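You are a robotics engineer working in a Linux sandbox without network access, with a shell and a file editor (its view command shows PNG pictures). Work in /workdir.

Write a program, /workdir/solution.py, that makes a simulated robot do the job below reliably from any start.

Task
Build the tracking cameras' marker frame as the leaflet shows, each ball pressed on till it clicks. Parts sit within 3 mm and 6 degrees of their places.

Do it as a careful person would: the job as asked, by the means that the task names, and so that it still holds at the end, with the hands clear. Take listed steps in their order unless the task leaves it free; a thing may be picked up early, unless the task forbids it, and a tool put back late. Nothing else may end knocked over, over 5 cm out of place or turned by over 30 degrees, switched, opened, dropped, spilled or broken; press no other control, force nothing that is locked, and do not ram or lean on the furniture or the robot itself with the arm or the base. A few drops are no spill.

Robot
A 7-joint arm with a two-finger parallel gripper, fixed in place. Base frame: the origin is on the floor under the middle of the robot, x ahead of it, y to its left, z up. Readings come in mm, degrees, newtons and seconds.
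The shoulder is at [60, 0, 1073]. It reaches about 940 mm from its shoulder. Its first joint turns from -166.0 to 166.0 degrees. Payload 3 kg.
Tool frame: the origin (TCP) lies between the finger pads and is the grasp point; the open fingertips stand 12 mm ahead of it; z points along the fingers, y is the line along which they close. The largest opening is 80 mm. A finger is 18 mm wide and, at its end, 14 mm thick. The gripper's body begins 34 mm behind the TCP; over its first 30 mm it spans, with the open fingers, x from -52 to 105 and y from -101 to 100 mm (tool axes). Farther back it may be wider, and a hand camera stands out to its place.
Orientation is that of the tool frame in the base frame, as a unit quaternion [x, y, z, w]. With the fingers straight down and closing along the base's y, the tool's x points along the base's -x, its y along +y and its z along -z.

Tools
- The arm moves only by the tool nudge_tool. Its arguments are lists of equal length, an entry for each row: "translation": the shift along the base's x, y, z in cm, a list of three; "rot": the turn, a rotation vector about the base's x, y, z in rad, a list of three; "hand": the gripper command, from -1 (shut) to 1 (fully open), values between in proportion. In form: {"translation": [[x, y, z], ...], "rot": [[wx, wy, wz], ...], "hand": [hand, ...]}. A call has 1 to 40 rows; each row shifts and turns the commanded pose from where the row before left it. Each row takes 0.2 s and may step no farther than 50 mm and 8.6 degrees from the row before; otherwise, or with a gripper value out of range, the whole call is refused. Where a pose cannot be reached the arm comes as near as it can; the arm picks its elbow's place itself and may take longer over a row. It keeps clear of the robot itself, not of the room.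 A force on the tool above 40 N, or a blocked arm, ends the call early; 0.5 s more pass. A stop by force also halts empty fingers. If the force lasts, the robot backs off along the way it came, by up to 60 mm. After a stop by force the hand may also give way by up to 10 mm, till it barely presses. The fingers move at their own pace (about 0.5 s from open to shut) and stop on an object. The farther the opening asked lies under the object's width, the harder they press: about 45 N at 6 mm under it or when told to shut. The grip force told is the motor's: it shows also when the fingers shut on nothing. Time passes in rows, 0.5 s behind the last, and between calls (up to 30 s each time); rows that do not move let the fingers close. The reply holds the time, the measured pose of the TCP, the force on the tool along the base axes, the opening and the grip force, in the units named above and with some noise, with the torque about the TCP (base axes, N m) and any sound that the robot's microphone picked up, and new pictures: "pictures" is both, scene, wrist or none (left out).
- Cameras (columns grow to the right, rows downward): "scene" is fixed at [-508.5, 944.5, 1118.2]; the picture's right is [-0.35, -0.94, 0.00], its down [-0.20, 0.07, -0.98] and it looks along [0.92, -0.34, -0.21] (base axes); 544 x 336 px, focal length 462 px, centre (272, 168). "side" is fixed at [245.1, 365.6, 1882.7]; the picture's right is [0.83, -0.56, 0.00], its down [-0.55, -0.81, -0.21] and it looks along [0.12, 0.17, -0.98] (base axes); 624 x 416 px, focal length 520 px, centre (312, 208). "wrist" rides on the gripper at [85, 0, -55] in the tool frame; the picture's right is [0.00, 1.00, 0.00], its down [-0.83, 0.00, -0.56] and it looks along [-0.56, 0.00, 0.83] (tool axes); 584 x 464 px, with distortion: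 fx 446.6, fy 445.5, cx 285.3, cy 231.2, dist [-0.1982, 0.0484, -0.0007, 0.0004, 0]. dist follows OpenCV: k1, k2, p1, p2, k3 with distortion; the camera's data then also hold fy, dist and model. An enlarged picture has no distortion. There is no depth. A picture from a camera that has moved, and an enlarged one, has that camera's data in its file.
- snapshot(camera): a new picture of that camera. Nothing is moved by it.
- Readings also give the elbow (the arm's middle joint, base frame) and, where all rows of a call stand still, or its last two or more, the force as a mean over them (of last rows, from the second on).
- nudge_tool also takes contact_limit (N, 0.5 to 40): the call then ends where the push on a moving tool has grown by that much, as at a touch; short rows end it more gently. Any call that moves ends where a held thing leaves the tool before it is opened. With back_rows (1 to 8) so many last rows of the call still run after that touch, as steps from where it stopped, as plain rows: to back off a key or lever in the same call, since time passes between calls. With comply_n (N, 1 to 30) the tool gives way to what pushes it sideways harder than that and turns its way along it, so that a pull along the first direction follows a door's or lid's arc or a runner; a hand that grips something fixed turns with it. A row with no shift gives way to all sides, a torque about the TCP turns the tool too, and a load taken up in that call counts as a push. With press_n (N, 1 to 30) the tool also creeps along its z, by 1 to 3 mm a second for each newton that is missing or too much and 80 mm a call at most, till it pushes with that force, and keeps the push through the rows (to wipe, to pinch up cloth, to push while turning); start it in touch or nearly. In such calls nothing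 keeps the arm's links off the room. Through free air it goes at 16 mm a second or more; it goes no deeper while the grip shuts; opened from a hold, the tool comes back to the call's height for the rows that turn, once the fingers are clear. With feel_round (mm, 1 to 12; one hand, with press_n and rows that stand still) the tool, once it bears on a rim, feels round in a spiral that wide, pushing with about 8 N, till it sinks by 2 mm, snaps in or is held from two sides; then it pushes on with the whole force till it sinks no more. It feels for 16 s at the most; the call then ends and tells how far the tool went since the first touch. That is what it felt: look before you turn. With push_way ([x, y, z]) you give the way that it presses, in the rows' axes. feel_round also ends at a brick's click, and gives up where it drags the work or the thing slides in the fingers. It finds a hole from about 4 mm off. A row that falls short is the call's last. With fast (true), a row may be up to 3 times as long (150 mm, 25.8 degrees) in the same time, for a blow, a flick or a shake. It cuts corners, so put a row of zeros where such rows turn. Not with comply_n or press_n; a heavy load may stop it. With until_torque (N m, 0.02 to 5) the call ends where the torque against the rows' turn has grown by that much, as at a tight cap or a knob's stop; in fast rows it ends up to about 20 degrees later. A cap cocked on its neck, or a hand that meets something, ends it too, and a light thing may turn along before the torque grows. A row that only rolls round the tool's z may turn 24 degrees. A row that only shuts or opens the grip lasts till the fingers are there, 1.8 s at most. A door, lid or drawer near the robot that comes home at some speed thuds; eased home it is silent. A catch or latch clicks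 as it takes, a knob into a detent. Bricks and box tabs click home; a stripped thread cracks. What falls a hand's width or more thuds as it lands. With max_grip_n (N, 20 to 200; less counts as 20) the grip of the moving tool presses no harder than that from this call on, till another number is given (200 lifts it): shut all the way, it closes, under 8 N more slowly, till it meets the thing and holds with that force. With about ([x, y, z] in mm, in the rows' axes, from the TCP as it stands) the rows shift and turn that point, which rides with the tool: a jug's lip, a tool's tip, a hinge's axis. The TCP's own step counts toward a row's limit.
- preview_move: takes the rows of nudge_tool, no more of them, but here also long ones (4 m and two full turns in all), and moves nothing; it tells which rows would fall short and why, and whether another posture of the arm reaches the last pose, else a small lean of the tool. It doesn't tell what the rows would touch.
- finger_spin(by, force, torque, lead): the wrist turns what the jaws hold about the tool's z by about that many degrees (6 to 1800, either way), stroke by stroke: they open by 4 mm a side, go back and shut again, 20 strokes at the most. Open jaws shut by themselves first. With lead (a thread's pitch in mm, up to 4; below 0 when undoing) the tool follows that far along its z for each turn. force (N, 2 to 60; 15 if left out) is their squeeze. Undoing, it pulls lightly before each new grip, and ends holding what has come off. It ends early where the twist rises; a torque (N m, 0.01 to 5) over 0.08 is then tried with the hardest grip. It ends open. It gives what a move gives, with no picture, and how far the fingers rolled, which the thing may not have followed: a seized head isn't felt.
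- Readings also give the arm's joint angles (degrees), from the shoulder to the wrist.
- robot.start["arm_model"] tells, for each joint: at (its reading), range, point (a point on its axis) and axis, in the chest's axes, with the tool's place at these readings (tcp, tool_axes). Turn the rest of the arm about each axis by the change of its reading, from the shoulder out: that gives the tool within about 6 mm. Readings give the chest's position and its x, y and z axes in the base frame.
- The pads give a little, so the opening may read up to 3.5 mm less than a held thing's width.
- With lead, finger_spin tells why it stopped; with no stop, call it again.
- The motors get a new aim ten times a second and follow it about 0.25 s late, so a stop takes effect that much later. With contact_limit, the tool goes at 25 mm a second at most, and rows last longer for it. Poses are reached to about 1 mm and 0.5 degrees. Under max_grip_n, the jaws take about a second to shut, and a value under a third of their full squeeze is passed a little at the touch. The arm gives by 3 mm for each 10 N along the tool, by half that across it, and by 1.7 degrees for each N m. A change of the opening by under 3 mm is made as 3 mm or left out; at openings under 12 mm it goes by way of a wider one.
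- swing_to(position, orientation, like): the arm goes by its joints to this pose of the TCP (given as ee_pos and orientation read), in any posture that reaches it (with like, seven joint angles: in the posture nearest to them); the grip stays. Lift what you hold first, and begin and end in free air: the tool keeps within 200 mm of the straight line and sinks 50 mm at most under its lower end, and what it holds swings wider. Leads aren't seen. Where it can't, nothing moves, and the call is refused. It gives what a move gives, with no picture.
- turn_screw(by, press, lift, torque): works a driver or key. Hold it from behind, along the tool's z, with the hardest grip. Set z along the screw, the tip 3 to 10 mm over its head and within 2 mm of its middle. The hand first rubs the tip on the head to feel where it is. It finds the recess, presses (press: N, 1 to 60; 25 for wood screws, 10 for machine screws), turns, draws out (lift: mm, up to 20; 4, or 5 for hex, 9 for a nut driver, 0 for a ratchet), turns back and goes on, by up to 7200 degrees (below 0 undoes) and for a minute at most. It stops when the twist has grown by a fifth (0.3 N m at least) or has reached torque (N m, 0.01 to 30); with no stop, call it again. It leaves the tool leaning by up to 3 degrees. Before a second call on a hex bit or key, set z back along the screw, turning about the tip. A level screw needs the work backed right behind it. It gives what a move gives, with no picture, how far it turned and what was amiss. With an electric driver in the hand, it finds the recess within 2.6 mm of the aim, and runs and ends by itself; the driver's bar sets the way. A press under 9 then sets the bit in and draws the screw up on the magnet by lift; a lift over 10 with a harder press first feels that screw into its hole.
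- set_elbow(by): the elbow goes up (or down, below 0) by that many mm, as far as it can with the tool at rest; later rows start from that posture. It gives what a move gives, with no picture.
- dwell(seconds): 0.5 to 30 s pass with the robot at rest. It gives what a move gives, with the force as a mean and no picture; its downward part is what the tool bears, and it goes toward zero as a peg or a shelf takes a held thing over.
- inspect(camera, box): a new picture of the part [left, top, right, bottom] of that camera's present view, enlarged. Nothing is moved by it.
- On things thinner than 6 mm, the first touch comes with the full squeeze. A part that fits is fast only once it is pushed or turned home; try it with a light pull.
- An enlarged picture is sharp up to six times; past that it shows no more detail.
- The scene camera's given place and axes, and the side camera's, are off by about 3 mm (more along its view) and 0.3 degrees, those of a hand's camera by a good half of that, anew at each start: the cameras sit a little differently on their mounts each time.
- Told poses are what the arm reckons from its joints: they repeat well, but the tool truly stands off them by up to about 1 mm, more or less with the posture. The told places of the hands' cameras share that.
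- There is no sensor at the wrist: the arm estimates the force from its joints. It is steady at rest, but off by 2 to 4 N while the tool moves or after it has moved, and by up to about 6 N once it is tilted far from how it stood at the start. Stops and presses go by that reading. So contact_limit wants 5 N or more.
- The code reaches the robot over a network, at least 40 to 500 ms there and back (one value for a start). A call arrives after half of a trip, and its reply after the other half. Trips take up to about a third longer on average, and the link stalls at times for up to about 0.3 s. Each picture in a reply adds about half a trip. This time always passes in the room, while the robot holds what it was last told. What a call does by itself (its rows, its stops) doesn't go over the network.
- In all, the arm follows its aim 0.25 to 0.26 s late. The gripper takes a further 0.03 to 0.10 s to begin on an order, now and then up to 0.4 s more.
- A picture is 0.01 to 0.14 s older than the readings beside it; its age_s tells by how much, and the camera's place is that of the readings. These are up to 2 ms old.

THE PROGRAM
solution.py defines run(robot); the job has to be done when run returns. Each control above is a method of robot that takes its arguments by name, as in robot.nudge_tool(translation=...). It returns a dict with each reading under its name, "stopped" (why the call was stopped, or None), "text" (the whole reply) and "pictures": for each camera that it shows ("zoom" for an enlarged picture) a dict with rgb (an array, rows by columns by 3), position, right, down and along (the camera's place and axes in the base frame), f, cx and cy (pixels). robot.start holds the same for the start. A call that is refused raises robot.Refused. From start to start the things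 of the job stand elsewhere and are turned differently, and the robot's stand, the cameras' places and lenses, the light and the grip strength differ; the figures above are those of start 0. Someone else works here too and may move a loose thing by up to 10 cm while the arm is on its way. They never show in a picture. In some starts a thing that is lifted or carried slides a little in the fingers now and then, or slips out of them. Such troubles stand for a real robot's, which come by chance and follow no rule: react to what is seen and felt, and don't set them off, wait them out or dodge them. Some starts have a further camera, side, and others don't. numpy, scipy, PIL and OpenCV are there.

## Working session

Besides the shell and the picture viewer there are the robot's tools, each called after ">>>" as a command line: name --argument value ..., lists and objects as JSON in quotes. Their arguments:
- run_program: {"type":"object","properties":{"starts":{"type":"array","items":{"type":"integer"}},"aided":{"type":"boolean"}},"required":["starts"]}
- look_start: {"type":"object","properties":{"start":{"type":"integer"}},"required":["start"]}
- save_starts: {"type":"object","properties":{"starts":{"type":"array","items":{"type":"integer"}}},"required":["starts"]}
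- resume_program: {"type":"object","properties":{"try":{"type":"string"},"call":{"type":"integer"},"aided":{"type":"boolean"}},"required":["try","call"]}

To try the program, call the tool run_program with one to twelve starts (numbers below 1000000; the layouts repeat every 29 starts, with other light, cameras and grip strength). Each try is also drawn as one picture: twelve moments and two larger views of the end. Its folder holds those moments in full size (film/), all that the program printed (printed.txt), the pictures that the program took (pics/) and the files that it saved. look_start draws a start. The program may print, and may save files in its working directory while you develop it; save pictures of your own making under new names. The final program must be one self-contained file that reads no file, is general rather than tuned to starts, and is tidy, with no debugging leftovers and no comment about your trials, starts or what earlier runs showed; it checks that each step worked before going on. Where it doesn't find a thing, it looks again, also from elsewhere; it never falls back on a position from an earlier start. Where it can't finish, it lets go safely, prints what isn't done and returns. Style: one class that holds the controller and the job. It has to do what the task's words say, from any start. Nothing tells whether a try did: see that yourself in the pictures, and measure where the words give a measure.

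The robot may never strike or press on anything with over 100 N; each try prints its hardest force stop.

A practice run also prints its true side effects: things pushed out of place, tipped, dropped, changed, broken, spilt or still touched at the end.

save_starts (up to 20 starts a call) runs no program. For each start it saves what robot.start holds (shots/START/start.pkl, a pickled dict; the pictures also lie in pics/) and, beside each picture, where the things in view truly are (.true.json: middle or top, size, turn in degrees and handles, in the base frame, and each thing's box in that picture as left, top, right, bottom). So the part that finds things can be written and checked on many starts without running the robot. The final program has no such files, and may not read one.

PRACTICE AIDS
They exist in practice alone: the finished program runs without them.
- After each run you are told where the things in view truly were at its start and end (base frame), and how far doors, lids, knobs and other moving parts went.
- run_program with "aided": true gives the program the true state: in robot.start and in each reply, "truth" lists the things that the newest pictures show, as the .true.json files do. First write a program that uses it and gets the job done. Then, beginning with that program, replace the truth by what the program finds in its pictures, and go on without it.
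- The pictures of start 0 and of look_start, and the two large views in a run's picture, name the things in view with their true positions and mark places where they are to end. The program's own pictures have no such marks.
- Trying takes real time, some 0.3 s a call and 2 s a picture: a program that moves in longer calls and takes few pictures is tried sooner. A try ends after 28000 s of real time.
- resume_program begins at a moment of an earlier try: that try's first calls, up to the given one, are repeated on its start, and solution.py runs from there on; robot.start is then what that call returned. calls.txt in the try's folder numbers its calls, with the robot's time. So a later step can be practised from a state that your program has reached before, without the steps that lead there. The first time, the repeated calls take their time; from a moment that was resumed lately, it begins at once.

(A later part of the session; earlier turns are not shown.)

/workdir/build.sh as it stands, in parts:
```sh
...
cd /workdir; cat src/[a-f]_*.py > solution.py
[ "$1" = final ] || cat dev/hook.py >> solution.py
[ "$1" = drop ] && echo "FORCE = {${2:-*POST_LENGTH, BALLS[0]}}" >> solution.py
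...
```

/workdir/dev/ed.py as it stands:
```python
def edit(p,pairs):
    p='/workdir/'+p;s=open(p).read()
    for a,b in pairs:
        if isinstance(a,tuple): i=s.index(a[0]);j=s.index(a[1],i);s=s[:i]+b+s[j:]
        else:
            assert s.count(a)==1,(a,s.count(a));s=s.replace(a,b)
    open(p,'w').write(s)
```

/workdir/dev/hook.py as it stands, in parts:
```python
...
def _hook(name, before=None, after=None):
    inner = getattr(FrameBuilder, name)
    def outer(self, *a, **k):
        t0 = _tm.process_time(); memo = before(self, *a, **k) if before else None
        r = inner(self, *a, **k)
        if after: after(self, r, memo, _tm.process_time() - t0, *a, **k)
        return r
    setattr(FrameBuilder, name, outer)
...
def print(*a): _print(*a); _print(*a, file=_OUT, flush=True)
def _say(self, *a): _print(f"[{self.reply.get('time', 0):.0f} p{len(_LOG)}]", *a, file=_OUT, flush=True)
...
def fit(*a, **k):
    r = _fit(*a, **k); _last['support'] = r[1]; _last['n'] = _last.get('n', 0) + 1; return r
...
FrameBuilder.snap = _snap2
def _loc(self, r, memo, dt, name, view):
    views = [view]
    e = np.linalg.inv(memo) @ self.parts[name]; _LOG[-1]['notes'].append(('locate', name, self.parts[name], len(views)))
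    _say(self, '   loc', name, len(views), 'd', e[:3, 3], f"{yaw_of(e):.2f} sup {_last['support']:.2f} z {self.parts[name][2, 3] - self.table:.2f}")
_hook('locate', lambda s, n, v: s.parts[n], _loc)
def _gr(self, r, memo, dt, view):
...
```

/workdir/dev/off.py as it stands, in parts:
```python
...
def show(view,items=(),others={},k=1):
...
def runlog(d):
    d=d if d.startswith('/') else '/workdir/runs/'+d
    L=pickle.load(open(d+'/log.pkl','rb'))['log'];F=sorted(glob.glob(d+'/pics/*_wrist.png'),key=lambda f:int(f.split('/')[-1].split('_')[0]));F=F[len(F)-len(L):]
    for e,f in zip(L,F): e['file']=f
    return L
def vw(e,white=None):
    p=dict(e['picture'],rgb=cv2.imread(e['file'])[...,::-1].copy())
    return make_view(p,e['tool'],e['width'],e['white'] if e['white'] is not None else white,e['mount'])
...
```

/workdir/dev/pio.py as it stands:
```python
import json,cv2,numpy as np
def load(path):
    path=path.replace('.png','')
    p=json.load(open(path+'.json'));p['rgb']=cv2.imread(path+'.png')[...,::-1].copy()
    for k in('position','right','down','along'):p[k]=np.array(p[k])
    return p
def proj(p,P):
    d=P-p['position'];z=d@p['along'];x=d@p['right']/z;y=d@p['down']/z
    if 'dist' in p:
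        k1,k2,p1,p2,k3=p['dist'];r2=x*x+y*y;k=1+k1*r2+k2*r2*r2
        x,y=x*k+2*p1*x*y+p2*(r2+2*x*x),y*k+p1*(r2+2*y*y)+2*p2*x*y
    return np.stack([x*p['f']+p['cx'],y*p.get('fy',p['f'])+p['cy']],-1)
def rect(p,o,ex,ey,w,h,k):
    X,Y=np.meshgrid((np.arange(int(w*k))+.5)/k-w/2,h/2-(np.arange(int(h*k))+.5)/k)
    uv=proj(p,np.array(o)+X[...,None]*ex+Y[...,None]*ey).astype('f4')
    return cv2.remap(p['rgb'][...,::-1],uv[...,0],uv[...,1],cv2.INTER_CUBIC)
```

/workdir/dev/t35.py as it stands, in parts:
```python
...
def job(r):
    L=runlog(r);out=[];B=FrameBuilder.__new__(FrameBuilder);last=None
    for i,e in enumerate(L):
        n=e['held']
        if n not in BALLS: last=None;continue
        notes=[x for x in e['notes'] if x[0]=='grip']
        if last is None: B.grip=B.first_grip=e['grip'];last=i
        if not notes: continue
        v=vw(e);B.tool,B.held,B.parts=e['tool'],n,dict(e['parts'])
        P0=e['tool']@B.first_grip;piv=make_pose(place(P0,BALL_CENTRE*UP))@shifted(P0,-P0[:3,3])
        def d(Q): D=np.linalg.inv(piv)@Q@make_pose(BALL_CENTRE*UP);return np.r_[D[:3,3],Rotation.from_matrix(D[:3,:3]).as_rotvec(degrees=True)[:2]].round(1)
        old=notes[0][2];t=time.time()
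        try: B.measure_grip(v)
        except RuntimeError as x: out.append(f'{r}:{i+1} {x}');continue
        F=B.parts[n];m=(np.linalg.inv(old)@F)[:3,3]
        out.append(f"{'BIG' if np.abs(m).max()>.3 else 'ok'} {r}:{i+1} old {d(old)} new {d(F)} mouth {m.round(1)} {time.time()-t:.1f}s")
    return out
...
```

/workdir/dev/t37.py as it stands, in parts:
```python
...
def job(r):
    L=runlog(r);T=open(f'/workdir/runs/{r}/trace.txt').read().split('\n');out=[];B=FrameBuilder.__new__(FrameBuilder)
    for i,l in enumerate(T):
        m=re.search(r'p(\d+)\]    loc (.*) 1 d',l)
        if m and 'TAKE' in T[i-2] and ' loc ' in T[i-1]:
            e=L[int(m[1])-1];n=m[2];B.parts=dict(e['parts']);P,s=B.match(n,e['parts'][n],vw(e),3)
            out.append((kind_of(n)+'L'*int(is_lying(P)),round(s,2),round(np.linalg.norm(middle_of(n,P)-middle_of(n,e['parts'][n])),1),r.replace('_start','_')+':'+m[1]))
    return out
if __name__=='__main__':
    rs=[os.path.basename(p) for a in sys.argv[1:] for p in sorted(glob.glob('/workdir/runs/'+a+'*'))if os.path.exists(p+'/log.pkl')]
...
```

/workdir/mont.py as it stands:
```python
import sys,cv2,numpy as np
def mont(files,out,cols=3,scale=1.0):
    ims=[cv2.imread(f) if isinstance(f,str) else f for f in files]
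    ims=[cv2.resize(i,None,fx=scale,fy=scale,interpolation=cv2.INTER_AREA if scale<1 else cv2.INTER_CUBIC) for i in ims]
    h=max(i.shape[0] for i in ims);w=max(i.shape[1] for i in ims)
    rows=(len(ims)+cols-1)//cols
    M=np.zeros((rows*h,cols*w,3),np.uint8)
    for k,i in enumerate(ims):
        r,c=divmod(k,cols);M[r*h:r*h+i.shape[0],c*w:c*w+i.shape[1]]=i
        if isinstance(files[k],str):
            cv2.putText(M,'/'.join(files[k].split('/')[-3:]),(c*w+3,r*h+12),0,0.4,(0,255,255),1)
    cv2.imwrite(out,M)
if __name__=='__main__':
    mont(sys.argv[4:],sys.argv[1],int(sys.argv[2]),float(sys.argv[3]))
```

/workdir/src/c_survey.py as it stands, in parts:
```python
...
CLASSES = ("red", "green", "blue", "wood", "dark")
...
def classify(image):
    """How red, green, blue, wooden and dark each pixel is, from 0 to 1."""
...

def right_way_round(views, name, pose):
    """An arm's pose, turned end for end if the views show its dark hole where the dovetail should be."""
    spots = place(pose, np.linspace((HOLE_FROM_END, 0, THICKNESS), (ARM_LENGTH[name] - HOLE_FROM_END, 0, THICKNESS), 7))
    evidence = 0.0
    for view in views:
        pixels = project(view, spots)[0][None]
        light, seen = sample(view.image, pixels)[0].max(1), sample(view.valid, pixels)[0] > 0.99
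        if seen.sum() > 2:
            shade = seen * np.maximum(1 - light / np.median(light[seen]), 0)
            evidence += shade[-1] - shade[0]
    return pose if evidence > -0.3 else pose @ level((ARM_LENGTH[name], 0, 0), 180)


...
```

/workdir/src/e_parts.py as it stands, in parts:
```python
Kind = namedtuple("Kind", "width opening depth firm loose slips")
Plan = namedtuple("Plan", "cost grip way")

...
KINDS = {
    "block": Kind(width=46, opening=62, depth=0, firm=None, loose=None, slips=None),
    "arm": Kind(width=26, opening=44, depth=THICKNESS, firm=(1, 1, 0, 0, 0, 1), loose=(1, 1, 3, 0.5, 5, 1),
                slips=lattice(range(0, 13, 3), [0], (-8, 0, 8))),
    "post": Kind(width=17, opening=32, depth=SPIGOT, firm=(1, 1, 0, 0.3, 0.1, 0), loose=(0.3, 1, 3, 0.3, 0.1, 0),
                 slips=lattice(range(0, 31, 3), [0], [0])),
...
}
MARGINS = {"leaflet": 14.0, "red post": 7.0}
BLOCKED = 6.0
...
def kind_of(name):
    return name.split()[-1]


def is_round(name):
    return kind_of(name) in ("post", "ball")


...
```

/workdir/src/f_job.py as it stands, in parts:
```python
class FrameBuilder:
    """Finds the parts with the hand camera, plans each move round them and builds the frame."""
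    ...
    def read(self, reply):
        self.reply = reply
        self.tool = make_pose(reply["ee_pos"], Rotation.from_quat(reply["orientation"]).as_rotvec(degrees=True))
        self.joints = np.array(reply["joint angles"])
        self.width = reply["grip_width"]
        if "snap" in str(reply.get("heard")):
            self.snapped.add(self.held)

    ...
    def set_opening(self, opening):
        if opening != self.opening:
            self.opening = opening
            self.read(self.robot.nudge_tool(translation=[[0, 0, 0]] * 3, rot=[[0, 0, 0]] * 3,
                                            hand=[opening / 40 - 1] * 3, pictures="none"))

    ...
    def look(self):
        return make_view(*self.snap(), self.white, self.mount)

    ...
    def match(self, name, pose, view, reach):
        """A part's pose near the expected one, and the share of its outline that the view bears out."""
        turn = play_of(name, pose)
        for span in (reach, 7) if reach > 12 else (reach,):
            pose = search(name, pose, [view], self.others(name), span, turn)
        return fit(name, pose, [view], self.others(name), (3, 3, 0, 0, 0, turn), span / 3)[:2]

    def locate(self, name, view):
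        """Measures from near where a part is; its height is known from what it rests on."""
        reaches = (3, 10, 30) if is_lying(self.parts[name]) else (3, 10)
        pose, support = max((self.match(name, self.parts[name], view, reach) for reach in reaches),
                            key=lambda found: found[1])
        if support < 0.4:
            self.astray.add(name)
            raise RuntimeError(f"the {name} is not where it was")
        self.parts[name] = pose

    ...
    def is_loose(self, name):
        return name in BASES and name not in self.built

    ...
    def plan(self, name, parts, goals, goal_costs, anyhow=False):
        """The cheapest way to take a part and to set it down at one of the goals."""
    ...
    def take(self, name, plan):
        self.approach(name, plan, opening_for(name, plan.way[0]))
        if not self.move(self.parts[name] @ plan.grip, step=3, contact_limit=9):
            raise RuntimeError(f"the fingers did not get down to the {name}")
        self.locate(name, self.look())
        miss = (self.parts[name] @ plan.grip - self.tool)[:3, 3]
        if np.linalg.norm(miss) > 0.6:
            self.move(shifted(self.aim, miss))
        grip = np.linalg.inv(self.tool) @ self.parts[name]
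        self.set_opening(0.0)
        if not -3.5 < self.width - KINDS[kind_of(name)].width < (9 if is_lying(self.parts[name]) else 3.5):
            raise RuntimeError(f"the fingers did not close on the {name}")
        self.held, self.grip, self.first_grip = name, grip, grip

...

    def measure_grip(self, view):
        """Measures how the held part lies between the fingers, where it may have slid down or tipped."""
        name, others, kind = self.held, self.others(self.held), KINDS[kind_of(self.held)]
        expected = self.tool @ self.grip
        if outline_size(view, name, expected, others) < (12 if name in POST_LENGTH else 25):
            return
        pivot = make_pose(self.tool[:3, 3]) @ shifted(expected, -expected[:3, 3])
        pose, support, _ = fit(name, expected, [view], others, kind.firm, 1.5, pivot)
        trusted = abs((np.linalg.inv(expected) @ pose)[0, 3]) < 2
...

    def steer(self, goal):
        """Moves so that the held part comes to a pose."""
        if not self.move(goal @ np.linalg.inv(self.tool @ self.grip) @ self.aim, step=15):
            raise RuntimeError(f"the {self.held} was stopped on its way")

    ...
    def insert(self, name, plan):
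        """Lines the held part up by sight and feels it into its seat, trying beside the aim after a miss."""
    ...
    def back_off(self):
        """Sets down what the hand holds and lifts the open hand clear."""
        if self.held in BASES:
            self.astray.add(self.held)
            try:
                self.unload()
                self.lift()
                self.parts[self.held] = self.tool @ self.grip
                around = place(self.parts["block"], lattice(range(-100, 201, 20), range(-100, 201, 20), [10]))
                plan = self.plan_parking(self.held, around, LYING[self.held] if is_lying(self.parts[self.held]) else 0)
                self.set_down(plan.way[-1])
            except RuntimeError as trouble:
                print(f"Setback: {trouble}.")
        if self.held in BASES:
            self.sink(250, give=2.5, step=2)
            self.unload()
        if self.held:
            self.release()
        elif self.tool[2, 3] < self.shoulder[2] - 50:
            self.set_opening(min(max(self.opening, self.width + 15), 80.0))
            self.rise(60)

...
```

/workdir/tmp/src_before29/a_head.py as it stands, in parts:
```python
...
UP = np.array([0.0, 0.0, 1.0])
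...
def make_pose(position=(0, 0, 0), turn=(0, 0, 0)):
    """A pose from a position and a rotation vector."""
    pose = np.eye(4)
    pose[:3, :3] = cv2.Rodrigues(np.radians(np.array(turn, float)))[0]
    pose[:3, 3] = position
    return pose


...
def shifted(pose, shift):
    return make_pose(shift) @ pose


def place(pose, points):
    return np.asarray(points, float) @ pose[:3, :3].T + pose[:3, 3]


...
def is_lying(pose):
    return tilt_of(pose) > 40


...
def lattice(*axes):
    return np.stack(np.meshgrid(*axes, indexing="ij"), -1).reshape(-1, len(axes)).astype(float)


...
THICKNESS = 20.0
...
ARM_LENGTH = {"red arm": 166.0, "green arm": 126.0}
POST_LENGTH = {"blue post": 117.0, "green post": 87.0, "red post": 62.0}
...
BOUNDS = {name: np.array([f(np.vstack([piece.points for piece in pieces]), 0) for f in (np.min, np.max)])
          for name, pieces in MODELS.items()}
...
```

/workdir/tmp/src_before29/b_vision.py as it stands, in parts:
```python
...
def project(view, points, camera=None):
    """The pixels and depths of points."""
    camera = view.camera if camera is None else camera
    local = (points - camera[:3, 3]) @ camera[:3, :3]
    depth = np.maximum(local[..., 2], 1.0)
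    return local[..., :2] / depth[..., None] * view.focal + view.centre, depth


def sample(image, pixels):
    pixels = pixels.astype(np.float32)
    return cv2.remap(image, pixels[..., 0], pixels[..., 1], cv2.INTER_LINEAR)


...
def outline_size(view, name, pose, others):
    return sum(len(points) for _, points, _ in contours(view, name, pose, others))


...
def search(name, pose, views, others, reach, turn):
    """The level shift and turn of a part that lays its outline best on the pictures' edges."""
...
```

View /workdir/tmp/a.png

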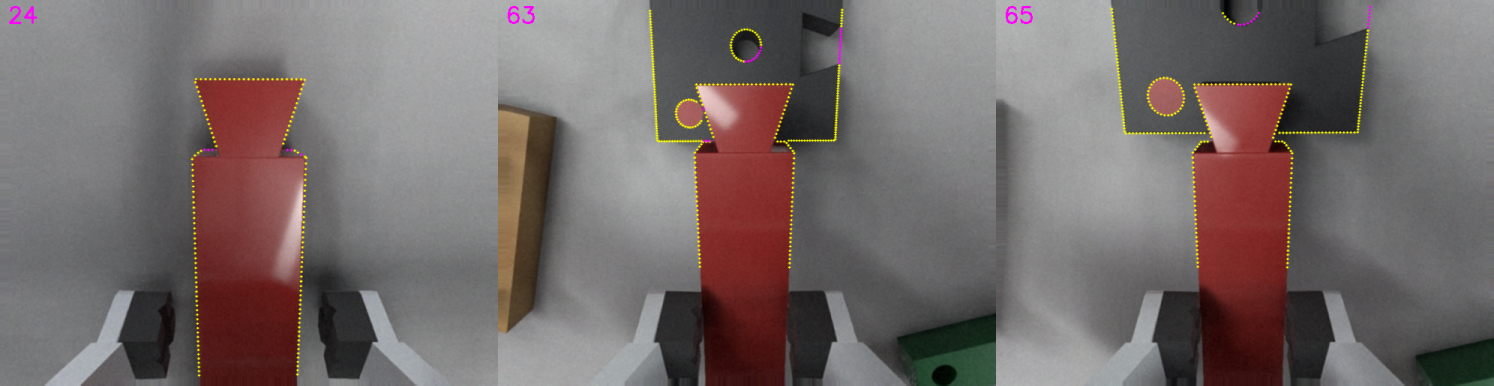

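```bash
cd /workdir && python - <<'EOF'
import sys; sys.path.insert(0,'dev')
from ed import edit
edit('src/e_parts.py',[
('Plan = namedtuple("Plan", "cost grip way")','Upset = namedtuple("Upset", "slack slips doubt")\nPlan = namedtuple("Plan", "cost grip way")'),
('MARGINS = {"leaflet"','''# The same for a part that has got to the edge of the pads; doubt: how much better it must then match.
UPSETS = {
    "post": Upset(slack=(2, 1, 4, 1, 5, 0), slips=lattice(range(14, 36, 5), [0], range(-24, 25, 12)), doubt=0.1),
    "ball": Upset(slack=(3, 0.5, 3, 6, 8, 0), slips=lattice((-3, 0, 4), (-8, 0, 8), (-30, -12, 0)), doubt=0.2),
}
MARGINS = {"leaflet"'''),
])
edit('src/f_job.py',[
(('    def locate(self, name, view):','        pose, support = max((self.match'),'''    def locate(self, name, view, again=False):
        """Measures from near where a part is; its height is known from what it rests on."""
        reaches = (3, 10, 30)[:2 + is_lying(self.parts[name]) - again]
'''),
('''        self.locate(name, self.look())
        miss = (self.parts[name] @ plan.grip''','''        self.locate(name, self.look(), again=True)
        miss = (self.parts[name] @ plan.grip'''),
(('    def measure_grip(self, view):','    def steer(self'),'''    def slipped(self, pivot, slide, roll, pitch):
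        """The held part's pose, had it slid down and then tipped about a pivot since it was taken."""
        slip = make_pose(turn=(roll, pitch, 0)) @ make_pose(-slide * UP)
        return pivot @ slip @ np.linalg.inv(pivot) @ self.tool @ self.first_grip

    def find_upset(self, pose, view, pivot):
        """A much better pose of the held part by its whole outline, also next to the fingers, or None."""
        name, others, upset = self.held, self.others(self.held), UPSETS[kind_of(self.held)]
        whole = [view._replace(valid=np.ones_like(view.valid))]
        least = fit(name, pose, whole, others, KINDS[kind_of(name)].firm, 1.5, pivot)[1] + upset.doubt
        if least >= 1:
            return None
        starts = [self.tool @ self.grip] + [self.slipped(pivot, *slip) for slip in upset.slips]
        pose, support, _ = max((fit(name, start, whole, others, upset.slack, 3.5, pivot) for start in starts),
                               key=lambda found: found[1])
        return pose if support > max(least, 0.6) else None

    def measure_grip(self, view):
        """Measures how the held part lies between the fingers, where it may have slid down or tipped."""
        name, others, kind = self.held, self.others(self.held), KINDS[kind_of(self.held)]
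        expected = self.tool @ self.grip
        if outline_size(view, name, expected, others) < (12 if name in POST_LENGTH else 25):
            return
        pivot = make_pose(self.tool[:3, 3]) @ shifted(expected, -expected[:3, 3])
        pose, support, _ = fit(name, expected, [view], others, kind.firm, 1.5, pivot)
        trusted = abs((np.linalg.inv(expected) @ pose)[0, 3]) < 2
        merit = (support - 0.4) * outline_size(view, name, pose, others) * (1.12 if trusted else 1)
        starts = [(expected, 0.0)] + [(self.slipped(pivot, *slip), np.hypot(*slip[1:])) for slip in kind.slips]
        for start, tipping in starts if support < 0.93 or not trusted else ():
            slid, share, _ = fit(name, start, [view], others, kind.loose, 2.5, pivot)
            rival = (share - 0.4) * outline_size(view, name, slid, others) * (1 - tipping / 200)
            if rival > merit:
                pose, merit = slid, rival
        upset = self.find_upset(pose, view, pivot) if is_round(name) else None
        if upset is None and merit <= 0:
            raise RuntimeError(f"the {name} cannot be seen between the fingers")
        self.parts[name] = pose if upset is None else upset
        self.grip = np.linalg.inv(self.tool) @ self.parts[name]

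'''),
('''            self.set_opening(min(max(self.opening, self.width + 15), 80.0))
''','''            self.set_opening(self.opening or min(self.width + 15, 80.0))
'''),
])
edit('dev/hook.py',[
("def _loc(self, r, memo, dt, name, view):","def _loc(self, r, memo, dt, name, view, **k):"),
("_hook('locate', lambda s, n, v: s.parts[n], _loc)","_hook('locate', lambda s, n, v, **k: s.parts[n], _loc)\n_hook('find_upset', None, lambda s, r, m, dt, *a: r is not None and _say(s, '   UPSET', s.held))"),
])
EOF
sed -i 's/LOOSE\\|STOP/LOOSE\\|UPSET\\|STOP/' dev/sum.sh
sed -i 's/if n not in BALLS: last=None;continue/if not n or n=="block": last=None;continue/; s/place(P0,BALL_CENTRE\*UP)/e["tool"][:3,3]/; s/@Q@make_pose(BALL_CENTRE\*UP)/@Q/' dev/t35.py
cd dev && time python t35.py 026 027 028 029 030 > ../tmp/t35.txt; wc -l ../tmp/t35.txt; grep -v '^ok' ../tmp/t35.txt | grep . | sed 's/_start/_/;s/  */ /g' | cut -c1-150 | head -60
```

```text
1216 ../tmp/t35.txt
BIG 026_36:55 old [-65.9 -0.3 -16.8 0. 0. ] new [-65.9 -0. -15.4 0. 0.7] mouth [-0.1 0.2 1.4] 2.9s
BIG 026_47:51 old [ -0.4 -0.2 -68.1 0.2 0. ] new [ -0.9 -0.2 -68.1 0.2 0. ] mouth [-0.4 0. -0. ] 0.8s
BIG 026_47:101 old [ 1.2 -0.8 -18.5 -0.6 0.2] new [ 0.8 -0.9 -19. -1.7 -0.2] mouth [-0.4 -0.1 -0.5] 2.6s
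BIG 026_51:130 old [ -0.6 -0.3 -66.6 -0.1 -0. ] new [ -0.4 -0.4 -66.2 -0. -0. ] mouth [ 0.2 -0. 0.4] 0.7s
BIG 026_51:131 old [ -0.7 -0.4 -66.6 -0.1 -0. ] new [ -0.4 -0.4 -66.2 -0. -0. ] mouth [0.3 0. 0.4] 0.9s
BIG 026_51:132 old [ -0.6 -0.5 -66.6 -0.1 -0. ] new [ 4.5 -0.4 -98. 0. -3.8] mouth [ 5. 0.2 -31.4] 0.9s
BIG 026_53:48 old [ -0.1 -0.1 -67.7 0. 0. ] new [ 2.8 0.1 -99.6 0.2 -2.4] mouth [ 2.9 0.2 -32. ] 0.6s
BIG 026_54:79 old [ 8.8 -0.6 -92.6 0. 0. ] new [ 60.6 -0.6 -80.4 0. -28.3] mouth [51.8 -0.1 12.2] 0.5s
BIG 027_60:61 old [ -0.4 0. -72.7 0. 0. ] new [ -0.5 -0.1 -66.7 0. -0. ] mouth [-0. -0.1 6. ] 1.0s
BIG 027_60:66 old [ 0.5 -0.1 -41.7 0. -0. ] new [ 0.3 -0.1 -42. 0. -0. ] mouth [-0.2 0. -0.3] 0.8s
BIG 027_62:58 old [ -1.7 0.4 -86.2 0.4 0.6] new [ -1.4 0.8 -85.7 0.8 0.5] mouth [0.3 0.3 0.5] 1.4s
BIG 027_62:60 old [ -0.6 0.7 -85.8 0.7 0.2] new [ -1.1 0.8 -85.7 0.9 0.5] mouth [-0.5 0.1 0.1] 1.0s
BIG 027_63:41 old [ 0.7 0. -108.2 -0. -0.2] new [ 0.6 0. -108.6 0. -0.4] mouth [-0.1 0. -0.4] 1.2s
BIG 027_63:42 old [ 0.7 -0. -108.1 -0.1 -0.2] new [ 0.6 0. -108.6 0. -0.4] mouth [-0.1 0.1 -0.5] 0.8s
BIG 027_63:43 old [ 0.8 -0.1 -108. -0.1 -0.1] new [ 0.7 0. -108.6 -0. -0.5] mouth [-0.2 0.1 -0.6] 0.9s
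BIG 028_71:64 old [ 0.9 3.1 -15.5 9.6 -3.7] new [ -4. 3.6 -22.4 10.9 -7.4] mouth [-5.3 -0.7 -6.6] 2.4s
BIG 028_71:65 old [ 0.9 3.2 -15.5 10. -3.7] new [ -4. 3.4 -22.5 10.5 -7.4] mouth [-5.3 -1. -6.6] 0.1s
BIG 028_71:66 old [ 0.8 3.3 -15.5 10.2 -3.7] new [ -4. 3.4 -22.5 10.4 -7.4] mouth [-5.3 -1.1 -6.6] 1.2s
BIG 028_71:67 old [ -3.2 3.7 -22.5 10.4 10.8] new [ 5.5 3.7 -16. 15.2 -44.3] mouth [7.4 1. 7.9] 1.7s
BIG 028_71:68 old [ -3.5 7.9 -23.7 21.6 8.7] new [ -3.2 3.7 -22.5 10.4 10.8] mouth [ 0.2 -3.4 2.7] 0.0s
BIG 029_88:40 old [ -0.2 -0.3 -88.7 -0.1 0. ] new [ -2.7 -0.6 -93.7 -0.2 1.1] mouth [-2.5 -0.3 -5. ] 0.8s
BIG 029_88:41 old [ -0.1 -0.5 -88.7 -0.2 0. ] new [ -2.7 -0.7 -93.7 -0.3 1.1] mouth [-2.6 -0.2 -5. ] 0.6s
BIG 029_88:42 old [ -0.1 -0.6 -88.7 -0.3 -0. ] new [ -2.6 -0.7 -93.7 -0.4 1.1] mouth [-2.6 -0.1 -5. ] 0.5s
BIG 029_94:38 old [-79.1 0.1 -17. 0. -0.3] new [-79. 0.1 -17.7 0. -0.5] mouth [ 0.1 -0. -0.7] 0.6s
BIG 030_102:40 old [ 32.5 -2.3 -101.9 -0.9 -16.5] new [ 31.8 -3.1 -112.8 -1.5 -12. ] mouth [ -3.8 -0.6 -10.3] 0.8s
BIG 030_102:41 old [ 34.3 -2.5 -107.3 -1. -16.5] new [ 31.7 -3. -112.9 -1.6 -12. ] mouth [-4.1 -0.4 -4.6] 0.0s
BIG 030_102:42 old [ 34.7 -2.4 -106. -1. -16.9] new [ 31.7 -3. -112.9 -1.6 -12. ] mouth [-4.9 -0.4 -5.8] 0.0s
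BIG 030_102:43 old [ 35.1 -3.2 -103.3 -1.5 -17.7] new [ 31.6 -3.8 -111.2 -2. -12. ] mouth [-5.8 -0.4 -6.5] 0.3s
BIG 030_102:44 old [ 35.4 -2.1 -99.5 -1.5 -18.4] new [ 32.3 -1.8 -105. -1. -12.4] mouth [-4.7 0.5 -4.2] 0.7s
BIG 030_102:45 old [ 5.4 -1.8 -104. -0.4 -0. ] new [ 32.9 1.1 -98.4 0.7 -13.7] mouth [27.6 2.9 5.6] 0.9s
BIG 030_102:46 old [ 5.4 -2.3 -104. -0.6 -0. ] new [ 33.2 0.8 -98.4 0.5 -13.6] mouth [27.8 3.1 5.6] 0.0s
BIG 030_102:47 old [ 5.3 -2.6 -104. -0.9 -0. ] new [ 33.1 0.6 -98.4 0.4 -13.6] mouth [27.8 3.1 5.6] 0.0s
BIG 030_102:48 old [ 5.4 -2.8 -104. -1.2 -0. ] new [ 33.1 0.5 -98.4 0.3 -13.6] mouth [27.7 3.3 5.6] 0.0s
BIG 030_102:49 old [ 5.5 -3. -103.9 -1.3 -0. ] new [ 33.1 0.4 -98.4 0.3 -13.6] mouth [27.7 3.3 5.6] 0.0s
BIG 030_102:50 old [ 5.5 -3.1 -103.9 -1.4 -0. ] new [ 33.1 0.2 -98.4 0.2 -13.6] mouth [27.5 3.3 5.6] 0.0s
BIG 030_102:51 old [ 5.6 -3.2 -103.9 -1.5 -0. ] new [ 33. 0.2 -98.4 0.2 -13.6] mouth [27.4 3.3 5.6] 0.1s
BIG 030_102:52 old [ 5.7 -3.3 -103.9 -1.6 -0. ] new [ 33. 0.1 -98.4 0.1 -13.6] mouth [27.3 3.3 5.6] 0.1s
BIG 030_102:53 old [ 5.7 -3.3 -103.9 -1.5 -0. ] new [ 33.1 0.1 -98.4 0.1 -13.6] mouth [27.3 3.2 5.6] 0.1s
BIG 030_102:54 old [ 5.8 -3.3 -103.9 -1.6 -0. ] new [ 33. 0. -98.4 0.1 -13.6] mouth [27.2 3.2 5.6] 0.0s
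BIG 030_102:55 old [ 5.8 -3.1 -103.9 -1.4 -0. ] new [ 32.7 -0. -98.5 0.1 -13.6] mouth [26.8 3. 5.5] 0.1s
BIG 030_109:58 old [ -0.6 -0.5 -59.5 -0.1 0. ] new [ 4. -0.7 -97.8 -0.1 -3.4] mouth [ 4.5 -0.1 -38.3] 0.8s
real	6m16.445s
user	12m14.827s
sys	0m3.203s
```

```bash
cd /workdir/dev && cat > t38.py <<'EOF'
from off import *
ims=[];C={}
for a in sys.argv[1:]:
    r,i=a.split(':');L=C.setdefault(r,runlog(r));e=L[int(i)-1];n=e['held'];v=vw(e);w=v._replace(valid=np.ones_like(v.valid))
    k=int(i)-1
    while L[k]['held']: k-=1
    B=FrameBuilder.__new__(FrameBuilder);B.first_grip=L[k+1]['grip'];B.grip=e['grip'];B.tool,B.held,B.parts=e['tool'],n,dict(e['parts'])
    old=[x[2] for x in e['notes'] if x[0]=='grip'][0];piv=make_pose(e['tool'][:3,3])@shifted(old,-old[:3,3]);oth=B.others(n)
    B.measure_grip(v);Q=B.parts[n]
    print(a,n,[(round(fit(n,P,[w],oth,KINDS[kind_of(n)].firm,1.5,piv)[1],2),outline_size(w,n,P,oth),outline_size(v,n,P,oth),(np.linalg.inv(P)@e['tool'])[:3,3].round(1).tolist()) for P in (old,Q)])
    im=np.hstack([show(w,[(n,P)],oth,1)[130:,240:420] for P in (old,Q)]).copy();cv2.putText(im,a[-7:],(10,30),0,.8,(255,0,255),2);ims.append(im)
mont(ims,'/workdir/tmp/a.png',3,1.1)
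EOF
python t38.py 026_start51:132 026_start53:48 026_start54:79 029_start88:40 030_start109:58 027_start60:61
```

```text
026_start51:132 green post [(0.68, 73, 24, [0.6, 0.3, 66.6]), (0.77, 44, 20, [2.0, 0.4, 98.0])]
026_start53:48 green post [(0.67, 86, 27, [0.1, 0.1, 67.7]), (0.77, 48, 24, [1.4, 0.3, 99.7])]
026_start54:79 blue post [(0.84, 83, 31, [-8.8, 0.6, 92.6]), (0.75, 64, 30, [-15.2, 0.6, 99.6])]
029_start88:40 blue post [(0.69, 109, 58, [0.2, 0.2, 88.7]), (0.87, 114, 58, [0.9, 0.2, 93.8])]
030_start109:58 green post [(0.67, 72, 16, [0.5, 0.5, 59.5]), (0.75, 40, 16, [1.9, 0.4, 97.9])]
027_start60:61 green post [(0.59, 79, 24, [0.4, 0.0, 72.7]), (0.74, 77, 22, [0.5, 0.1, 66.8])]
```

View /workdir/tmp/a.png

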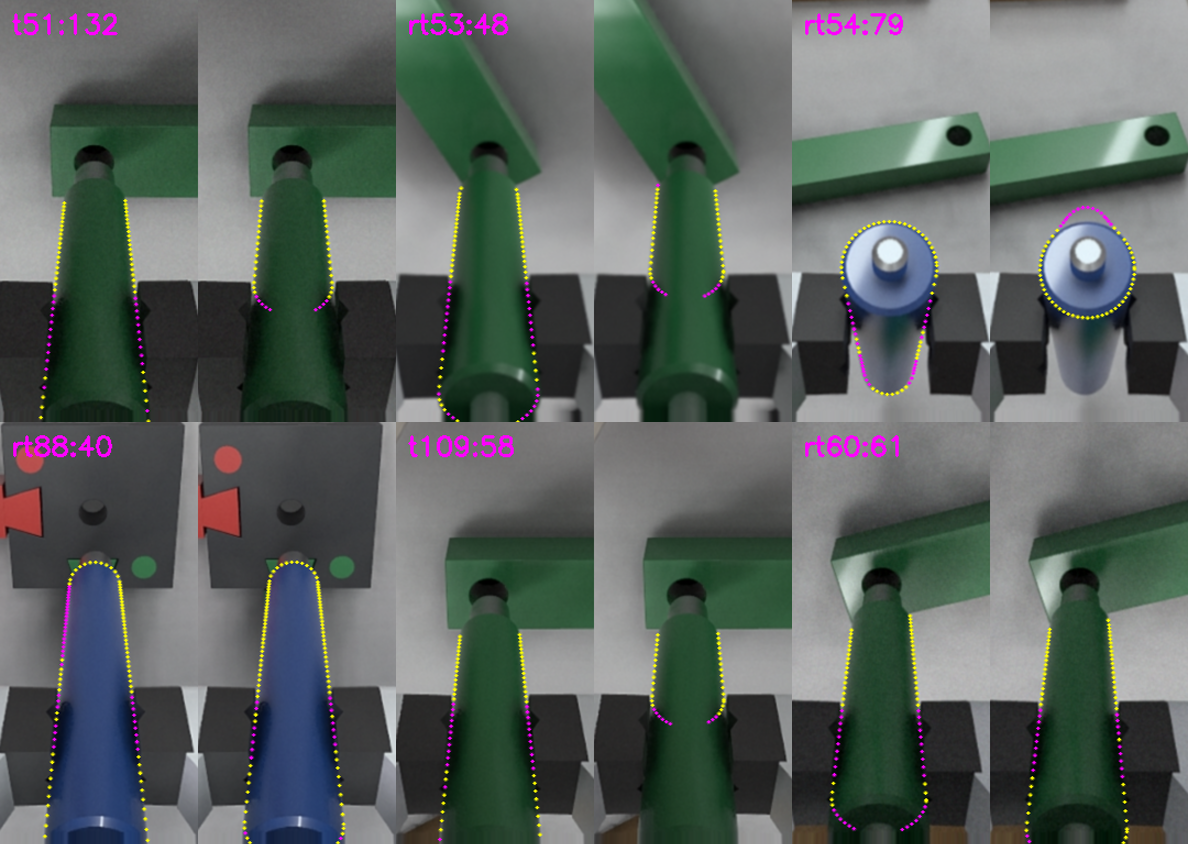

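```bash
cd /workdir && python - <<'EOF'
import sys; sys.path.insert(0,'dev')
from ed import edit
edit('src/e_parts.py',[
('doubt: how much better it must then match.','doubt: how many times better it must match.'),
('range(-24, 25, 12)), doubt=0.1)','range(-24, 25, 12)), doubt=1.15)'),
('(-30, -12, 0)), doubt=0.2)','(-30, -12, 0)), doubt=1.8)'),
])
edit('src/f_job.py',[
(('    def find_upset(self, pose, view, pivot):','    def steer(self'),'''    def fit_held(self, start, view, slack, reach, pivot):
        """The held part's pose near a start, the share of its outline borne out, and its merit by that."""
        others = self.others(self.held)
        pose, support, _ = fit(self.held, start, [view], others, slack, reach, pivot)
        return pose, support, (support - 0.4) * outline_size(view, self.held, pose, others)

    def find_upset(self, pose, view, pivot):
        """A clearly better pose of a round part whose top has come down between the pads, or None."""
        name, upset = self.held, UPSETS[kind_of(self.held)]
        view = view._replace(valid=np.ones_like(view.valid))
        best, least = None, max(upset.doubt * self.fit_held(pose, view, KINDS[kind_of(name)].firm, 1.5, pivot)[2], 0)
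        for start in [self.tool @ self.grip] + [self.slipped(pivot, *slip) for slip in upset.slips]:
            pose, support, merit = self.fit_held(start, view, upset.slack, 3.5, pivot)
            above = place(pose, BOUNDS[name][1] * UP)[2] - self.tool[2, 3]
            if merit > least and support > 0.65 and -8 < above < 18:
                best, least = pose, merit
        return best

    def measure_grip(self, view):
        """Measures how the held part lies between the fingers, where it may have slid down or tipped."""
        name, kind = self.held, KINDS[kind_of(self.held)]
        expected = self.tool @ self.grip
        if outline_size(view, name, expected, self.others(name)) < (12 if name in POST_LENGTH else 25):
            return
        pivot = make_pose(self.tool[:3, 3]) @ shifted(expected, -expected[:3, 3])
        pose, support, merit = self.fit_held(expected, view, kind.firm, 1.5, pivot)
        trusted = abs((np.linalg.inv(expected) @ pose)[0, 3]) < 2
        merit *= 1.12 if trusted else 1
        starts = [(expected, 0.0)] + [(self.slipped(pivot, *slip), np.hypot(*slip[1:])) for slip in kind.slips]
        for start, tipping in starts if support < 0.93 or not trusted else ():
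            slid, _, rival = self.fit_held(start, view, kind.loose, 2.5, pivot)
            if rival * (1 - tipping / 200) > merit:
                pose, merit = slid, rival * (1 - tipping / 200)
        upset = self.find_upset(pose, view, pivot) if is_round(name) else None
        if upset is None and merit <= 0:
            raise RuntimeError(f"the {name} cannot be seen between the fingers")
        self.parts[name] = pose if upset is None else upset
        self.grip = np.linalg.inv(self.tool) @ self.parts[name]

'''),
])
EOF
cd dev && (timeout 570 python t35.py 026 027 028 029 030 > ../tmp/t35.txt); wc -l ../tmp/t35.txt; grep -v '^ok' ../tmp/t35.txt | grep . | grep -v "102:4[3-9]\|102:5" | sed 's/_start/_/;s/  */ /g' | cut -c1-150 | head -50
```

```text
1216 ../tmp/t35.txt
BIG 026_36:55 old [-65.9 -0.3 -16.8 0. 0. ] new [-65.9 -0. -15.4 0. 0.7] mouth [-0.1 0.2 1.4] 4.7s
BIG 026_47:51 old [ -0.4 -0.2 -68.1 0.2 0. ] new [ -0.9 -0.2 -68.1 0.2 0. ] mouth [-0.4 0. -0. ] 1.0s
BIG 026_47:101 old [ 1.2 -0.8 -18.5 -0.6 0.2] new [ 0.8 -0.9 -19. -1.7 -0.2] mouth [-0.4 -0.1 -0.5] 2.9s
BIG 026_51:130 old [ -0.6 -0.3 -66.6 -0.1 -0. ] new [ -0.4 -0.4 -66.2 -0. -0. ] mouth [ 0.2 -0. 0.4] 1.1s
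BIG 026_51:131 old [ -0.7 -0.4 -66.6 -0.1 -0. ] new [ -0.4 -0.4 -66.2 -0. -0. ] mouth [0.3 0. 0.4] 1.2s
BIG 026_51:132 old [ -0.6 -0.5 -66.6 -0.1 -0. ] new [ -0.1 -0.4 -66.2 -0. -0. ] mouth [0.5 0.1 0.4] 1.3s
BIG 026_54:79 old [ 8.8 -0.6 -92.6 0. 0. ] new [ 8.8 -0.1 -92.6 0.3 0. ] mouth [-0. 0.5 -0. ] 0.5s
BIG 027_60:61 old [ -0.4 0. -72.7 0. 0. ] new [ -0.5 -0.1 -66.7 0. -0. ] mouth [-0. -0.1 6. ] 0.9s
BIG 027_60:66 old [ 0.5 -0.1 -41.7 0. -0. ] new [ 0.3 -0.1 -42. 0. -0. ] mouth [-0.2 0. -0.3] 0.8s
BIG 027_62:58 old [ -1.7 0.4 -86.2 0.4 0.6] new [ -1.4 0.8 -85.7 0.8 0.5] mouth [0.3 0.3 0.5] 1.0s
BIG 027_62:60 old [ -0.6 0.7 -85.8 0.7 0.2] new [ -1.1 0.8 -85.7 0.9 0.5] mouth [-0.5 0.1 0.1] 1.0s
BIG 027_63:41 old [ 0.7 0. -108.2 -0. -0.2] new [ 0.6 0. -108.6 0. -0.4] mouth [-0.1 0. -0.4] 1.2s
BIG 027_63:42 old [ 0.7 -0. -108.1 -0.1 -0.2] new [ 0.6 0. -108.6 0. -0.4] mouth [-0.1 0.1 -0.5] 1.1s
BIG 027_63:43 old [ 0.8 -0.1 -108. -0.1 -0.1] new [ 0.7 0. -108.6 -0. -0.5] mouth [-0.2 0.1 -0.6] 1.1s
BIG 028_71:64 old [ 0.9 3.1 -15.5 9.6 -3.7] new [ -4. 3.6 -22.4 10.9 -7.4] mouth [-5.3 -0.7 -6.6] 2.8s
BIG 028_71:65 old [ 0.9 3.2 -15.5 10. -3.7] new [ -4. 3.4 -22.5 10.5 -7.4] mouth [-5.3 -1. -6.6] 1.5s
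BIG 028_71:66 old [ 0.8 3.3 -15.5 10.2 -3.7] new [ -4. 3.4 -22.5 10.4 -7.4] mouth [-5.3 -1.1 -6.6] 2.7s
BIG 028_71:67 old [ -3.2 3.7 -22.5 10.4 10.8] new [ 5.5 3.7 -16. 15.2 -44.3] mouth [7.4 1. 7.9] 2.7s
BIG 028_71:68 old [ -3.5 7.9 -23.7 21.6 8.7] new [ -3.2 3.7 -22.5 10.4 10.8] mouth [ 0.2 -3.4 2.7] 0.0s
BIG 029_94:38 old [-79.1 0.1 -17. 0. -0.3] new [-79. 0.1 -17.7 0. -0.5] mouth [ 0.1 -0. -0.7] 0.6s
BIG 030_102:40 old [ 32.5 -2.3 -101.9 -0.9 -16.5] new [ 31.8 -3.1 -112.8 -1.5 -12. ] mouth [ -3.8 -0.6 -10.3] 0.9s
BIG 030_102:41 old [ 34.3 -2.5 -107.3 -1. -16.5] new [ 31.7 -3. -112.9 -1.6 -12. ] mouth [-4.1 -0.4 -4.6] 0.6s
BIG 030_102:42 old [ 34.7 -2.4 -106. -1. -16.9] new [ 31.7 -3. -112.9 -1.6 -12. ] mouth [-4.9 -0.4 -5.8] 0.5s
```

```bash
cd /workdir && python - <<'EOF'
import sys; sys.path.insert(0,'dev')
from ed import edit
edit('src/c_survey.py',[
('''def right_way_round(views''','''def overhangs(view, name, pose):
    """Whether a view shows an arm's colour beyond one of its supposed ends, as when it has moved lengthwise."""
    pixels = project(view, place(pose, lattice((-7, ARM_LENGTH[name] + 7), (0, THICKNESS), (-5, 0, 5))[:, [0, 2, 1]]))[0]
    colour = classify(sample(view.image, pixels[None]))[..., CLASSES.index(name.split()[0])]
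    return (colour * sample(view.valid, pixels[None])).reshape(2, 2, 3).mean(2).min(1).max() > 0.3


def right_way_round(views'''),
('''    pixels = project(view, place(pose, lattice((-7, ARM_LENGTH[name] + 7), (0, THICKNESS), (-5, 0, 5))[:, [0, 2, 1]]))[0]
    colour = classify(sample(view.image, pixels[None]))[..., CLASSES.index(name.split()[0])]
    return (colour * sample(view.valid, pixels[None])).reshape(2, 2, 3).mean(2).min(1).max() > 0.3
''','''    pixels = project(view, place(pose, lattice((-7, ARM_LENGTH[name] + 7), (-5, 0, 5), (0, THICKNESS))))[0][None]
    colour = classify(sample(view.image, pixels))[..., CLASSES.index(name.split()[0])] * sample(view.valid, pixels)
    return colour.reshape(2, 3, 2).mean(1).min(1).max() > 0.3
'''),
])
edit('src/f_job.py',[
('''        if support < 0.4:
            self.astray.add(name)''','''        doubtful = name in ARM_LENGTH and self.is_loose(name) and overhangs(view, name, pose)
        if support < (0.8 if doubtful else 0.4):
            self.astray.add(name)'''),
])
EOF
cat > dev/t39.py <<'EOF'
from off import *
import os,re,collections
from multiprocessing import Pool
def job(r):
    L=runlog(r);T=open(f'/workdir/runs/{r}/trace.txt').read().split('\n');out=[];B=FrameBuilder.__new__(FrameBuilder)
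    for i,l in enumerate(T):
        m=re.search(r'p(\d+)\]    loc (.* arm) 1 d',l)
        if not m or ' grip ' in T[i-1] and 'TAKE' not in T[i-1]: continue
        st='hover' if 'TAKE' in T[i-1] else 'down' if 'TAKE' in T[i-2] else 'after'
        e=L[int(m[1])-1];n=m[2];v=vw(e);true=[x[2] for x in e['notes'] if x[1]==n][0]
        for d in (0,-70,-25,25,70) if st!='after' else (0,):
            B.parts=dict(e['parts']);B.parts[n]=true@make_pose((d,0,0));B.astray=set();B.built=set()
            try: B.locate(n,v,st=='down');ok=np.linalg.norm((B.parts[n]-true)[:3,3])<3;res='right' if ok else 'WRONG'
            except RuntimeError: res='refused'
            out.append((st,d,res,r.replace('_start','_')+':'+m[1]))
    return out
if __name__=='__main__':
    rs=[os.path.basename(p) for a in sys.argv[1:] for p in sorted(glob.glob('/workdir/runs/'+a+'*'))if os.path.exists(p+'/log.pkl')]
    S=collections.defaultdict(list)
    with Pool(2) as P:
        for o in P.imap(job,rs):
            for *k,x in o: S[tuple(k)].append(x)
    for k,v in sorted(S.items()): print(k,len(v),v[:4] if len(v)<12 else '')
EOF
cd dev; python t39.py 027 028 029 030
```

```text
('after', 0, 'right') 84 
('down', -70, 'WRONG') 48 
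('down', -70, 'refused') 48 
('down', -25, 'WRONG') 75 
('down', -25, 'refused') 21 
('down', 0, 'refused') 1 ['030_104:36']
('down', 0, 'right') 95 
('down', 25, 'WRONG') 4 ['028_74:27', '029_93:78', '030_101:36', '030_105:27']
('down', 25, 'refused') 92 
('down', 70, 'WRONG') 1 ['030_105:27']
('down', 70, 'refused') 95 
('hover', -70, 'refused') 117 
('hover', -25, 'WRONG') 20 
('hover', -25, 'refused') 97 
('hover', 0, 'refused') 1 ['029_93:53']
('hover', 0, 'right') 116 
('hover', 25, 'WRONG') 6 ['027_60:26', '027_61:68', '028_74:26', '029_90:26']
('hover', 25, 'refused') 111 
('hover', 70, 'WRONG') 2 ['029_94:36', '030_105:26']
('hover', 70, 'refused') 115 
```

```bash
cd /workdir && python - <<'EOF'
import sys; sys.path.insert(0,'dev')
from ed import edit
edit('src/c_survey.py',[
(('def overhangs(view','def right_way_round(views'),'''def shows_ends(view, name, pose):
    """Whether an arm's colour stops at those of its supposed ends that a view holds."""
    stations = (5, -7, ARM_LENGTH[name] - 4, ARM_LENGTH[name] + 7)
    pixels = project(view, place(pose, lattice(stations, (-5, 0, 5), (0, THICKNESS))))[0][None]
    colour = classify(sample(view.image, pixels))[..., CLASSES.index(name.split()[0])].reshape(2, 2, 3, 2).mean(2)
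    seen = sample(view.valid, pixels).reshape(2, -1).min(1) > 0.99
    return (colour[:, 0, 1] - colour[:, 1].min(1) > 0.25)[seen].all()


'''),
])
edit('src/f_job.py',[
('self.is_loose(name) and overhangs(view, name, pose)','self.is_loose(name) and not shows_ends(view, name, pose)'),
])
EOF
cd dev; python t39.py 027 028 029 030; python sh.py 029_start93 53 26; grep -A3 "p53\]" ../runs/029_start93/trace.txt | cut -c1-150
```

```text
('after', 0, 'right') 84 
('down', -70, 'WRONG') 49 
('down', -70, 'refused') 47 
('down', -25, 'WRONG') 75 
('down', -25, 'refused') 21 
('down', 0, 'refused') 1 ['030_104:36']
('down', 0, 'right') 95 
('down', 25, 'WRONG') 3 ['028_74:27', '029_93:78', '030_101:36']
('down', 25, 'refused') 93 
('down', 70, 'WRONG') 1 ['030_105:27']
('down', 70, 'refused') 95 
('hover', -70, 'refused') 117 
('hover', -25, 'WRONG') 5 ['027_59:45', '029_93:53', '030_101:35', '030_107:44']
('hover', -25, 'refused') 112 
('hover', 0, 'refused') 3 ['027_62:26', '029_91:29', '029_93:53']
('hover', 0, 'right') 114 
('hover', 25, 'WRONG') 4 ['027_60:26', '027_61:68', '029_90:26', '029_94:36']
('hover', 25, 'refused') 113 
('hover', 70, 'WRONG') 2 ['029_94:36', '030_105:26']
('hover', 70, 'refused') 115 
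[345 p53]    loc green arm 1 d [-1.65 -3.31  0.  ] 0.24 sup 0.41 z 0.00
[356 p53]    sink 4.2/12.0 lag 1.2 F [-2.3, -0.9, 2.9] drift [0.2 0.1]
[381 p61] SURVEY cpu 2.2 table 775.4 ll969,485,0 hh756,3,0 bb814,220,0 ra732,500,0 ga774,412,0 bp785,11,6 gp769,64,6 rp852,143,0 fb743,-60,22 sb727,-6
[381 p61] SITE () () cost 25.7 cpu 13.3 grip [25.46 25.46 15.  ] tilt 0 [813.59 219.78] 123 -> [813.59 199.78] 123
[381 p61] TAKE ('block',) () cost 25.7 cpu 0.0 grip [25.46 25.46 15.  ] tilt 0 [813.59 219.78] 123 -> [813.59 199.78] 123
```

View /workdir/tmp/a.png

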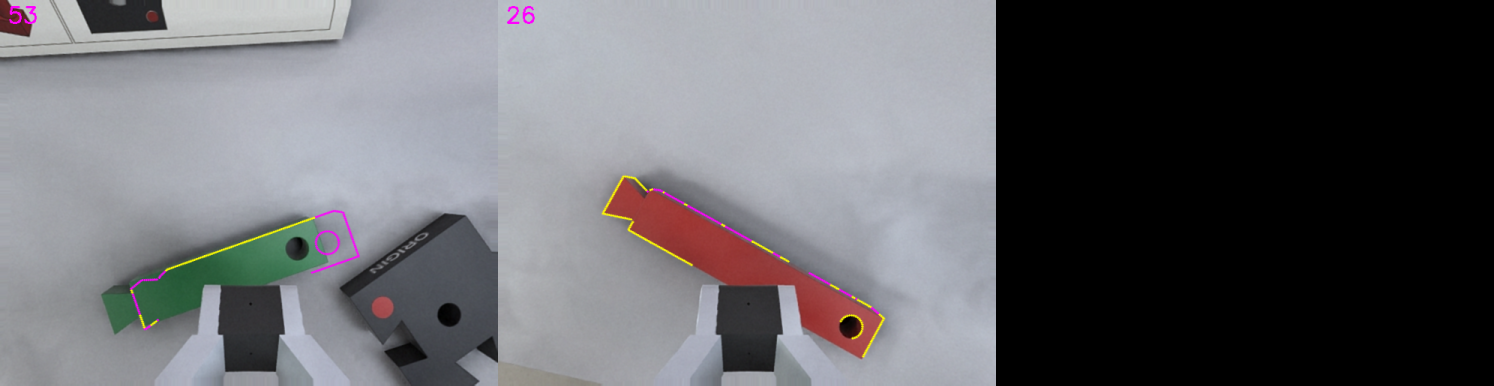

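```bash
cd /workdir/dev; python - <<'EOF'
from off import *
ims=[]
for r,i in (('027_start62',26),('029_start91',29),('030_start105',26)):
    e=runlog(r)[i-1];v=vw(e);_,n,P,_=e['notes'][0]
    st=(5,-7,ARM_LENGTH[n]-4,ARM_LENGTH[n]+7);px=project(v,place(P,lattice(st,(-5,0,5),(0,THICKNESS))))[0][None]
    print(r,fit(n,P,[v],{k:p for k,p in e['parts'].items() if k!=n},(3,3,0,0,0,4),1)[1],classify(sample(v.image,px))[...,CLASSES.index(n.split()[0])].reshape(2,2,3,2).mean(2).ravel(),sample(v.valid,px).reshape(2,-1).min(1))
    ims.append(show(v,[(n,P)],e['parts']))
mont(ims,'/workdir/tmp/a.png',3,.7)
EOF
```

```text
027_start62 0.7514450867052023 [1.   1.   1.   0.   0.16 0.03 0.   0.  ] [0. 1.]
029_start91 0.6445783132530121 [1.   1.   1.   0.   0.16 0.03 0.   0.  ] [0. 1.]
030_start105 0.9777070063694268 [0.94 1.   1.   0.   1.   1.   0.   0.  ] [1. 1.]
```

View /workdir/tmp/a.png

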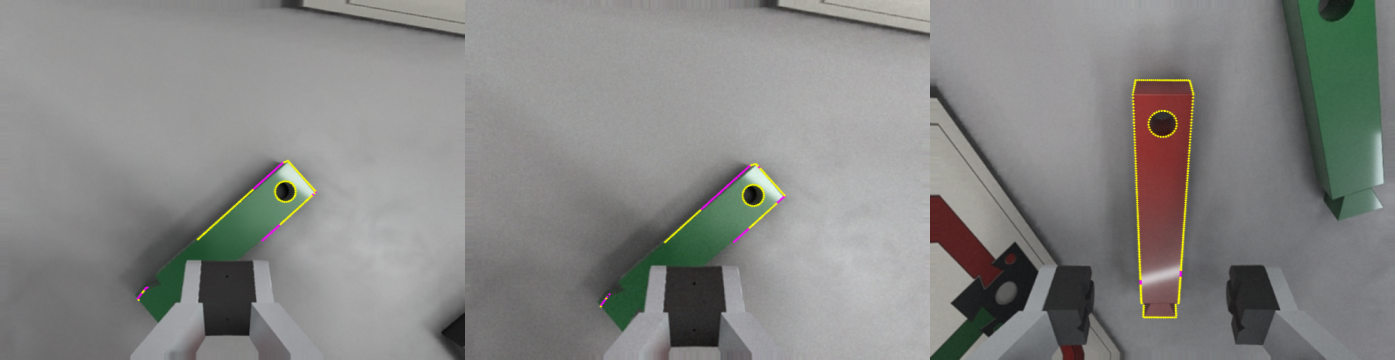

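```bash
cd /workdir && python - <<'EOF'
import sys; sys.path.insert(0,'dev')
from ed import edit
edit('src/c_survey.py',[
(('def shows_ends(view','def right_way_round(views'),'''def overhangs(view, name, pose):
    """Whether a view shows an arm's colour beyond one of its supposed ends, as when it has moved lengthwise."""
    pixels = project(view, place(pose, lattice((-7, ARM_LENGTH[name] + 7), (-5, 0, 5), (0, THICKNESS))))[0][None]
    colour = classify(sample(view.image, pixels))[..., CLASSES.index(name.split()[0])] * sample(view.valid, pixels)
    return colour.reshape(2, 3, 2).mean(1).min(1).max() > 0.3


'''),
])
edit('src/f_job.py',[
('self.is_loose(name) and not shows_ends(view, name, pose)','self.is_loose(name) and overhangs(view, name, pose)'),
])
EOF
./build.sh
```

```text
1831 solution.py
```

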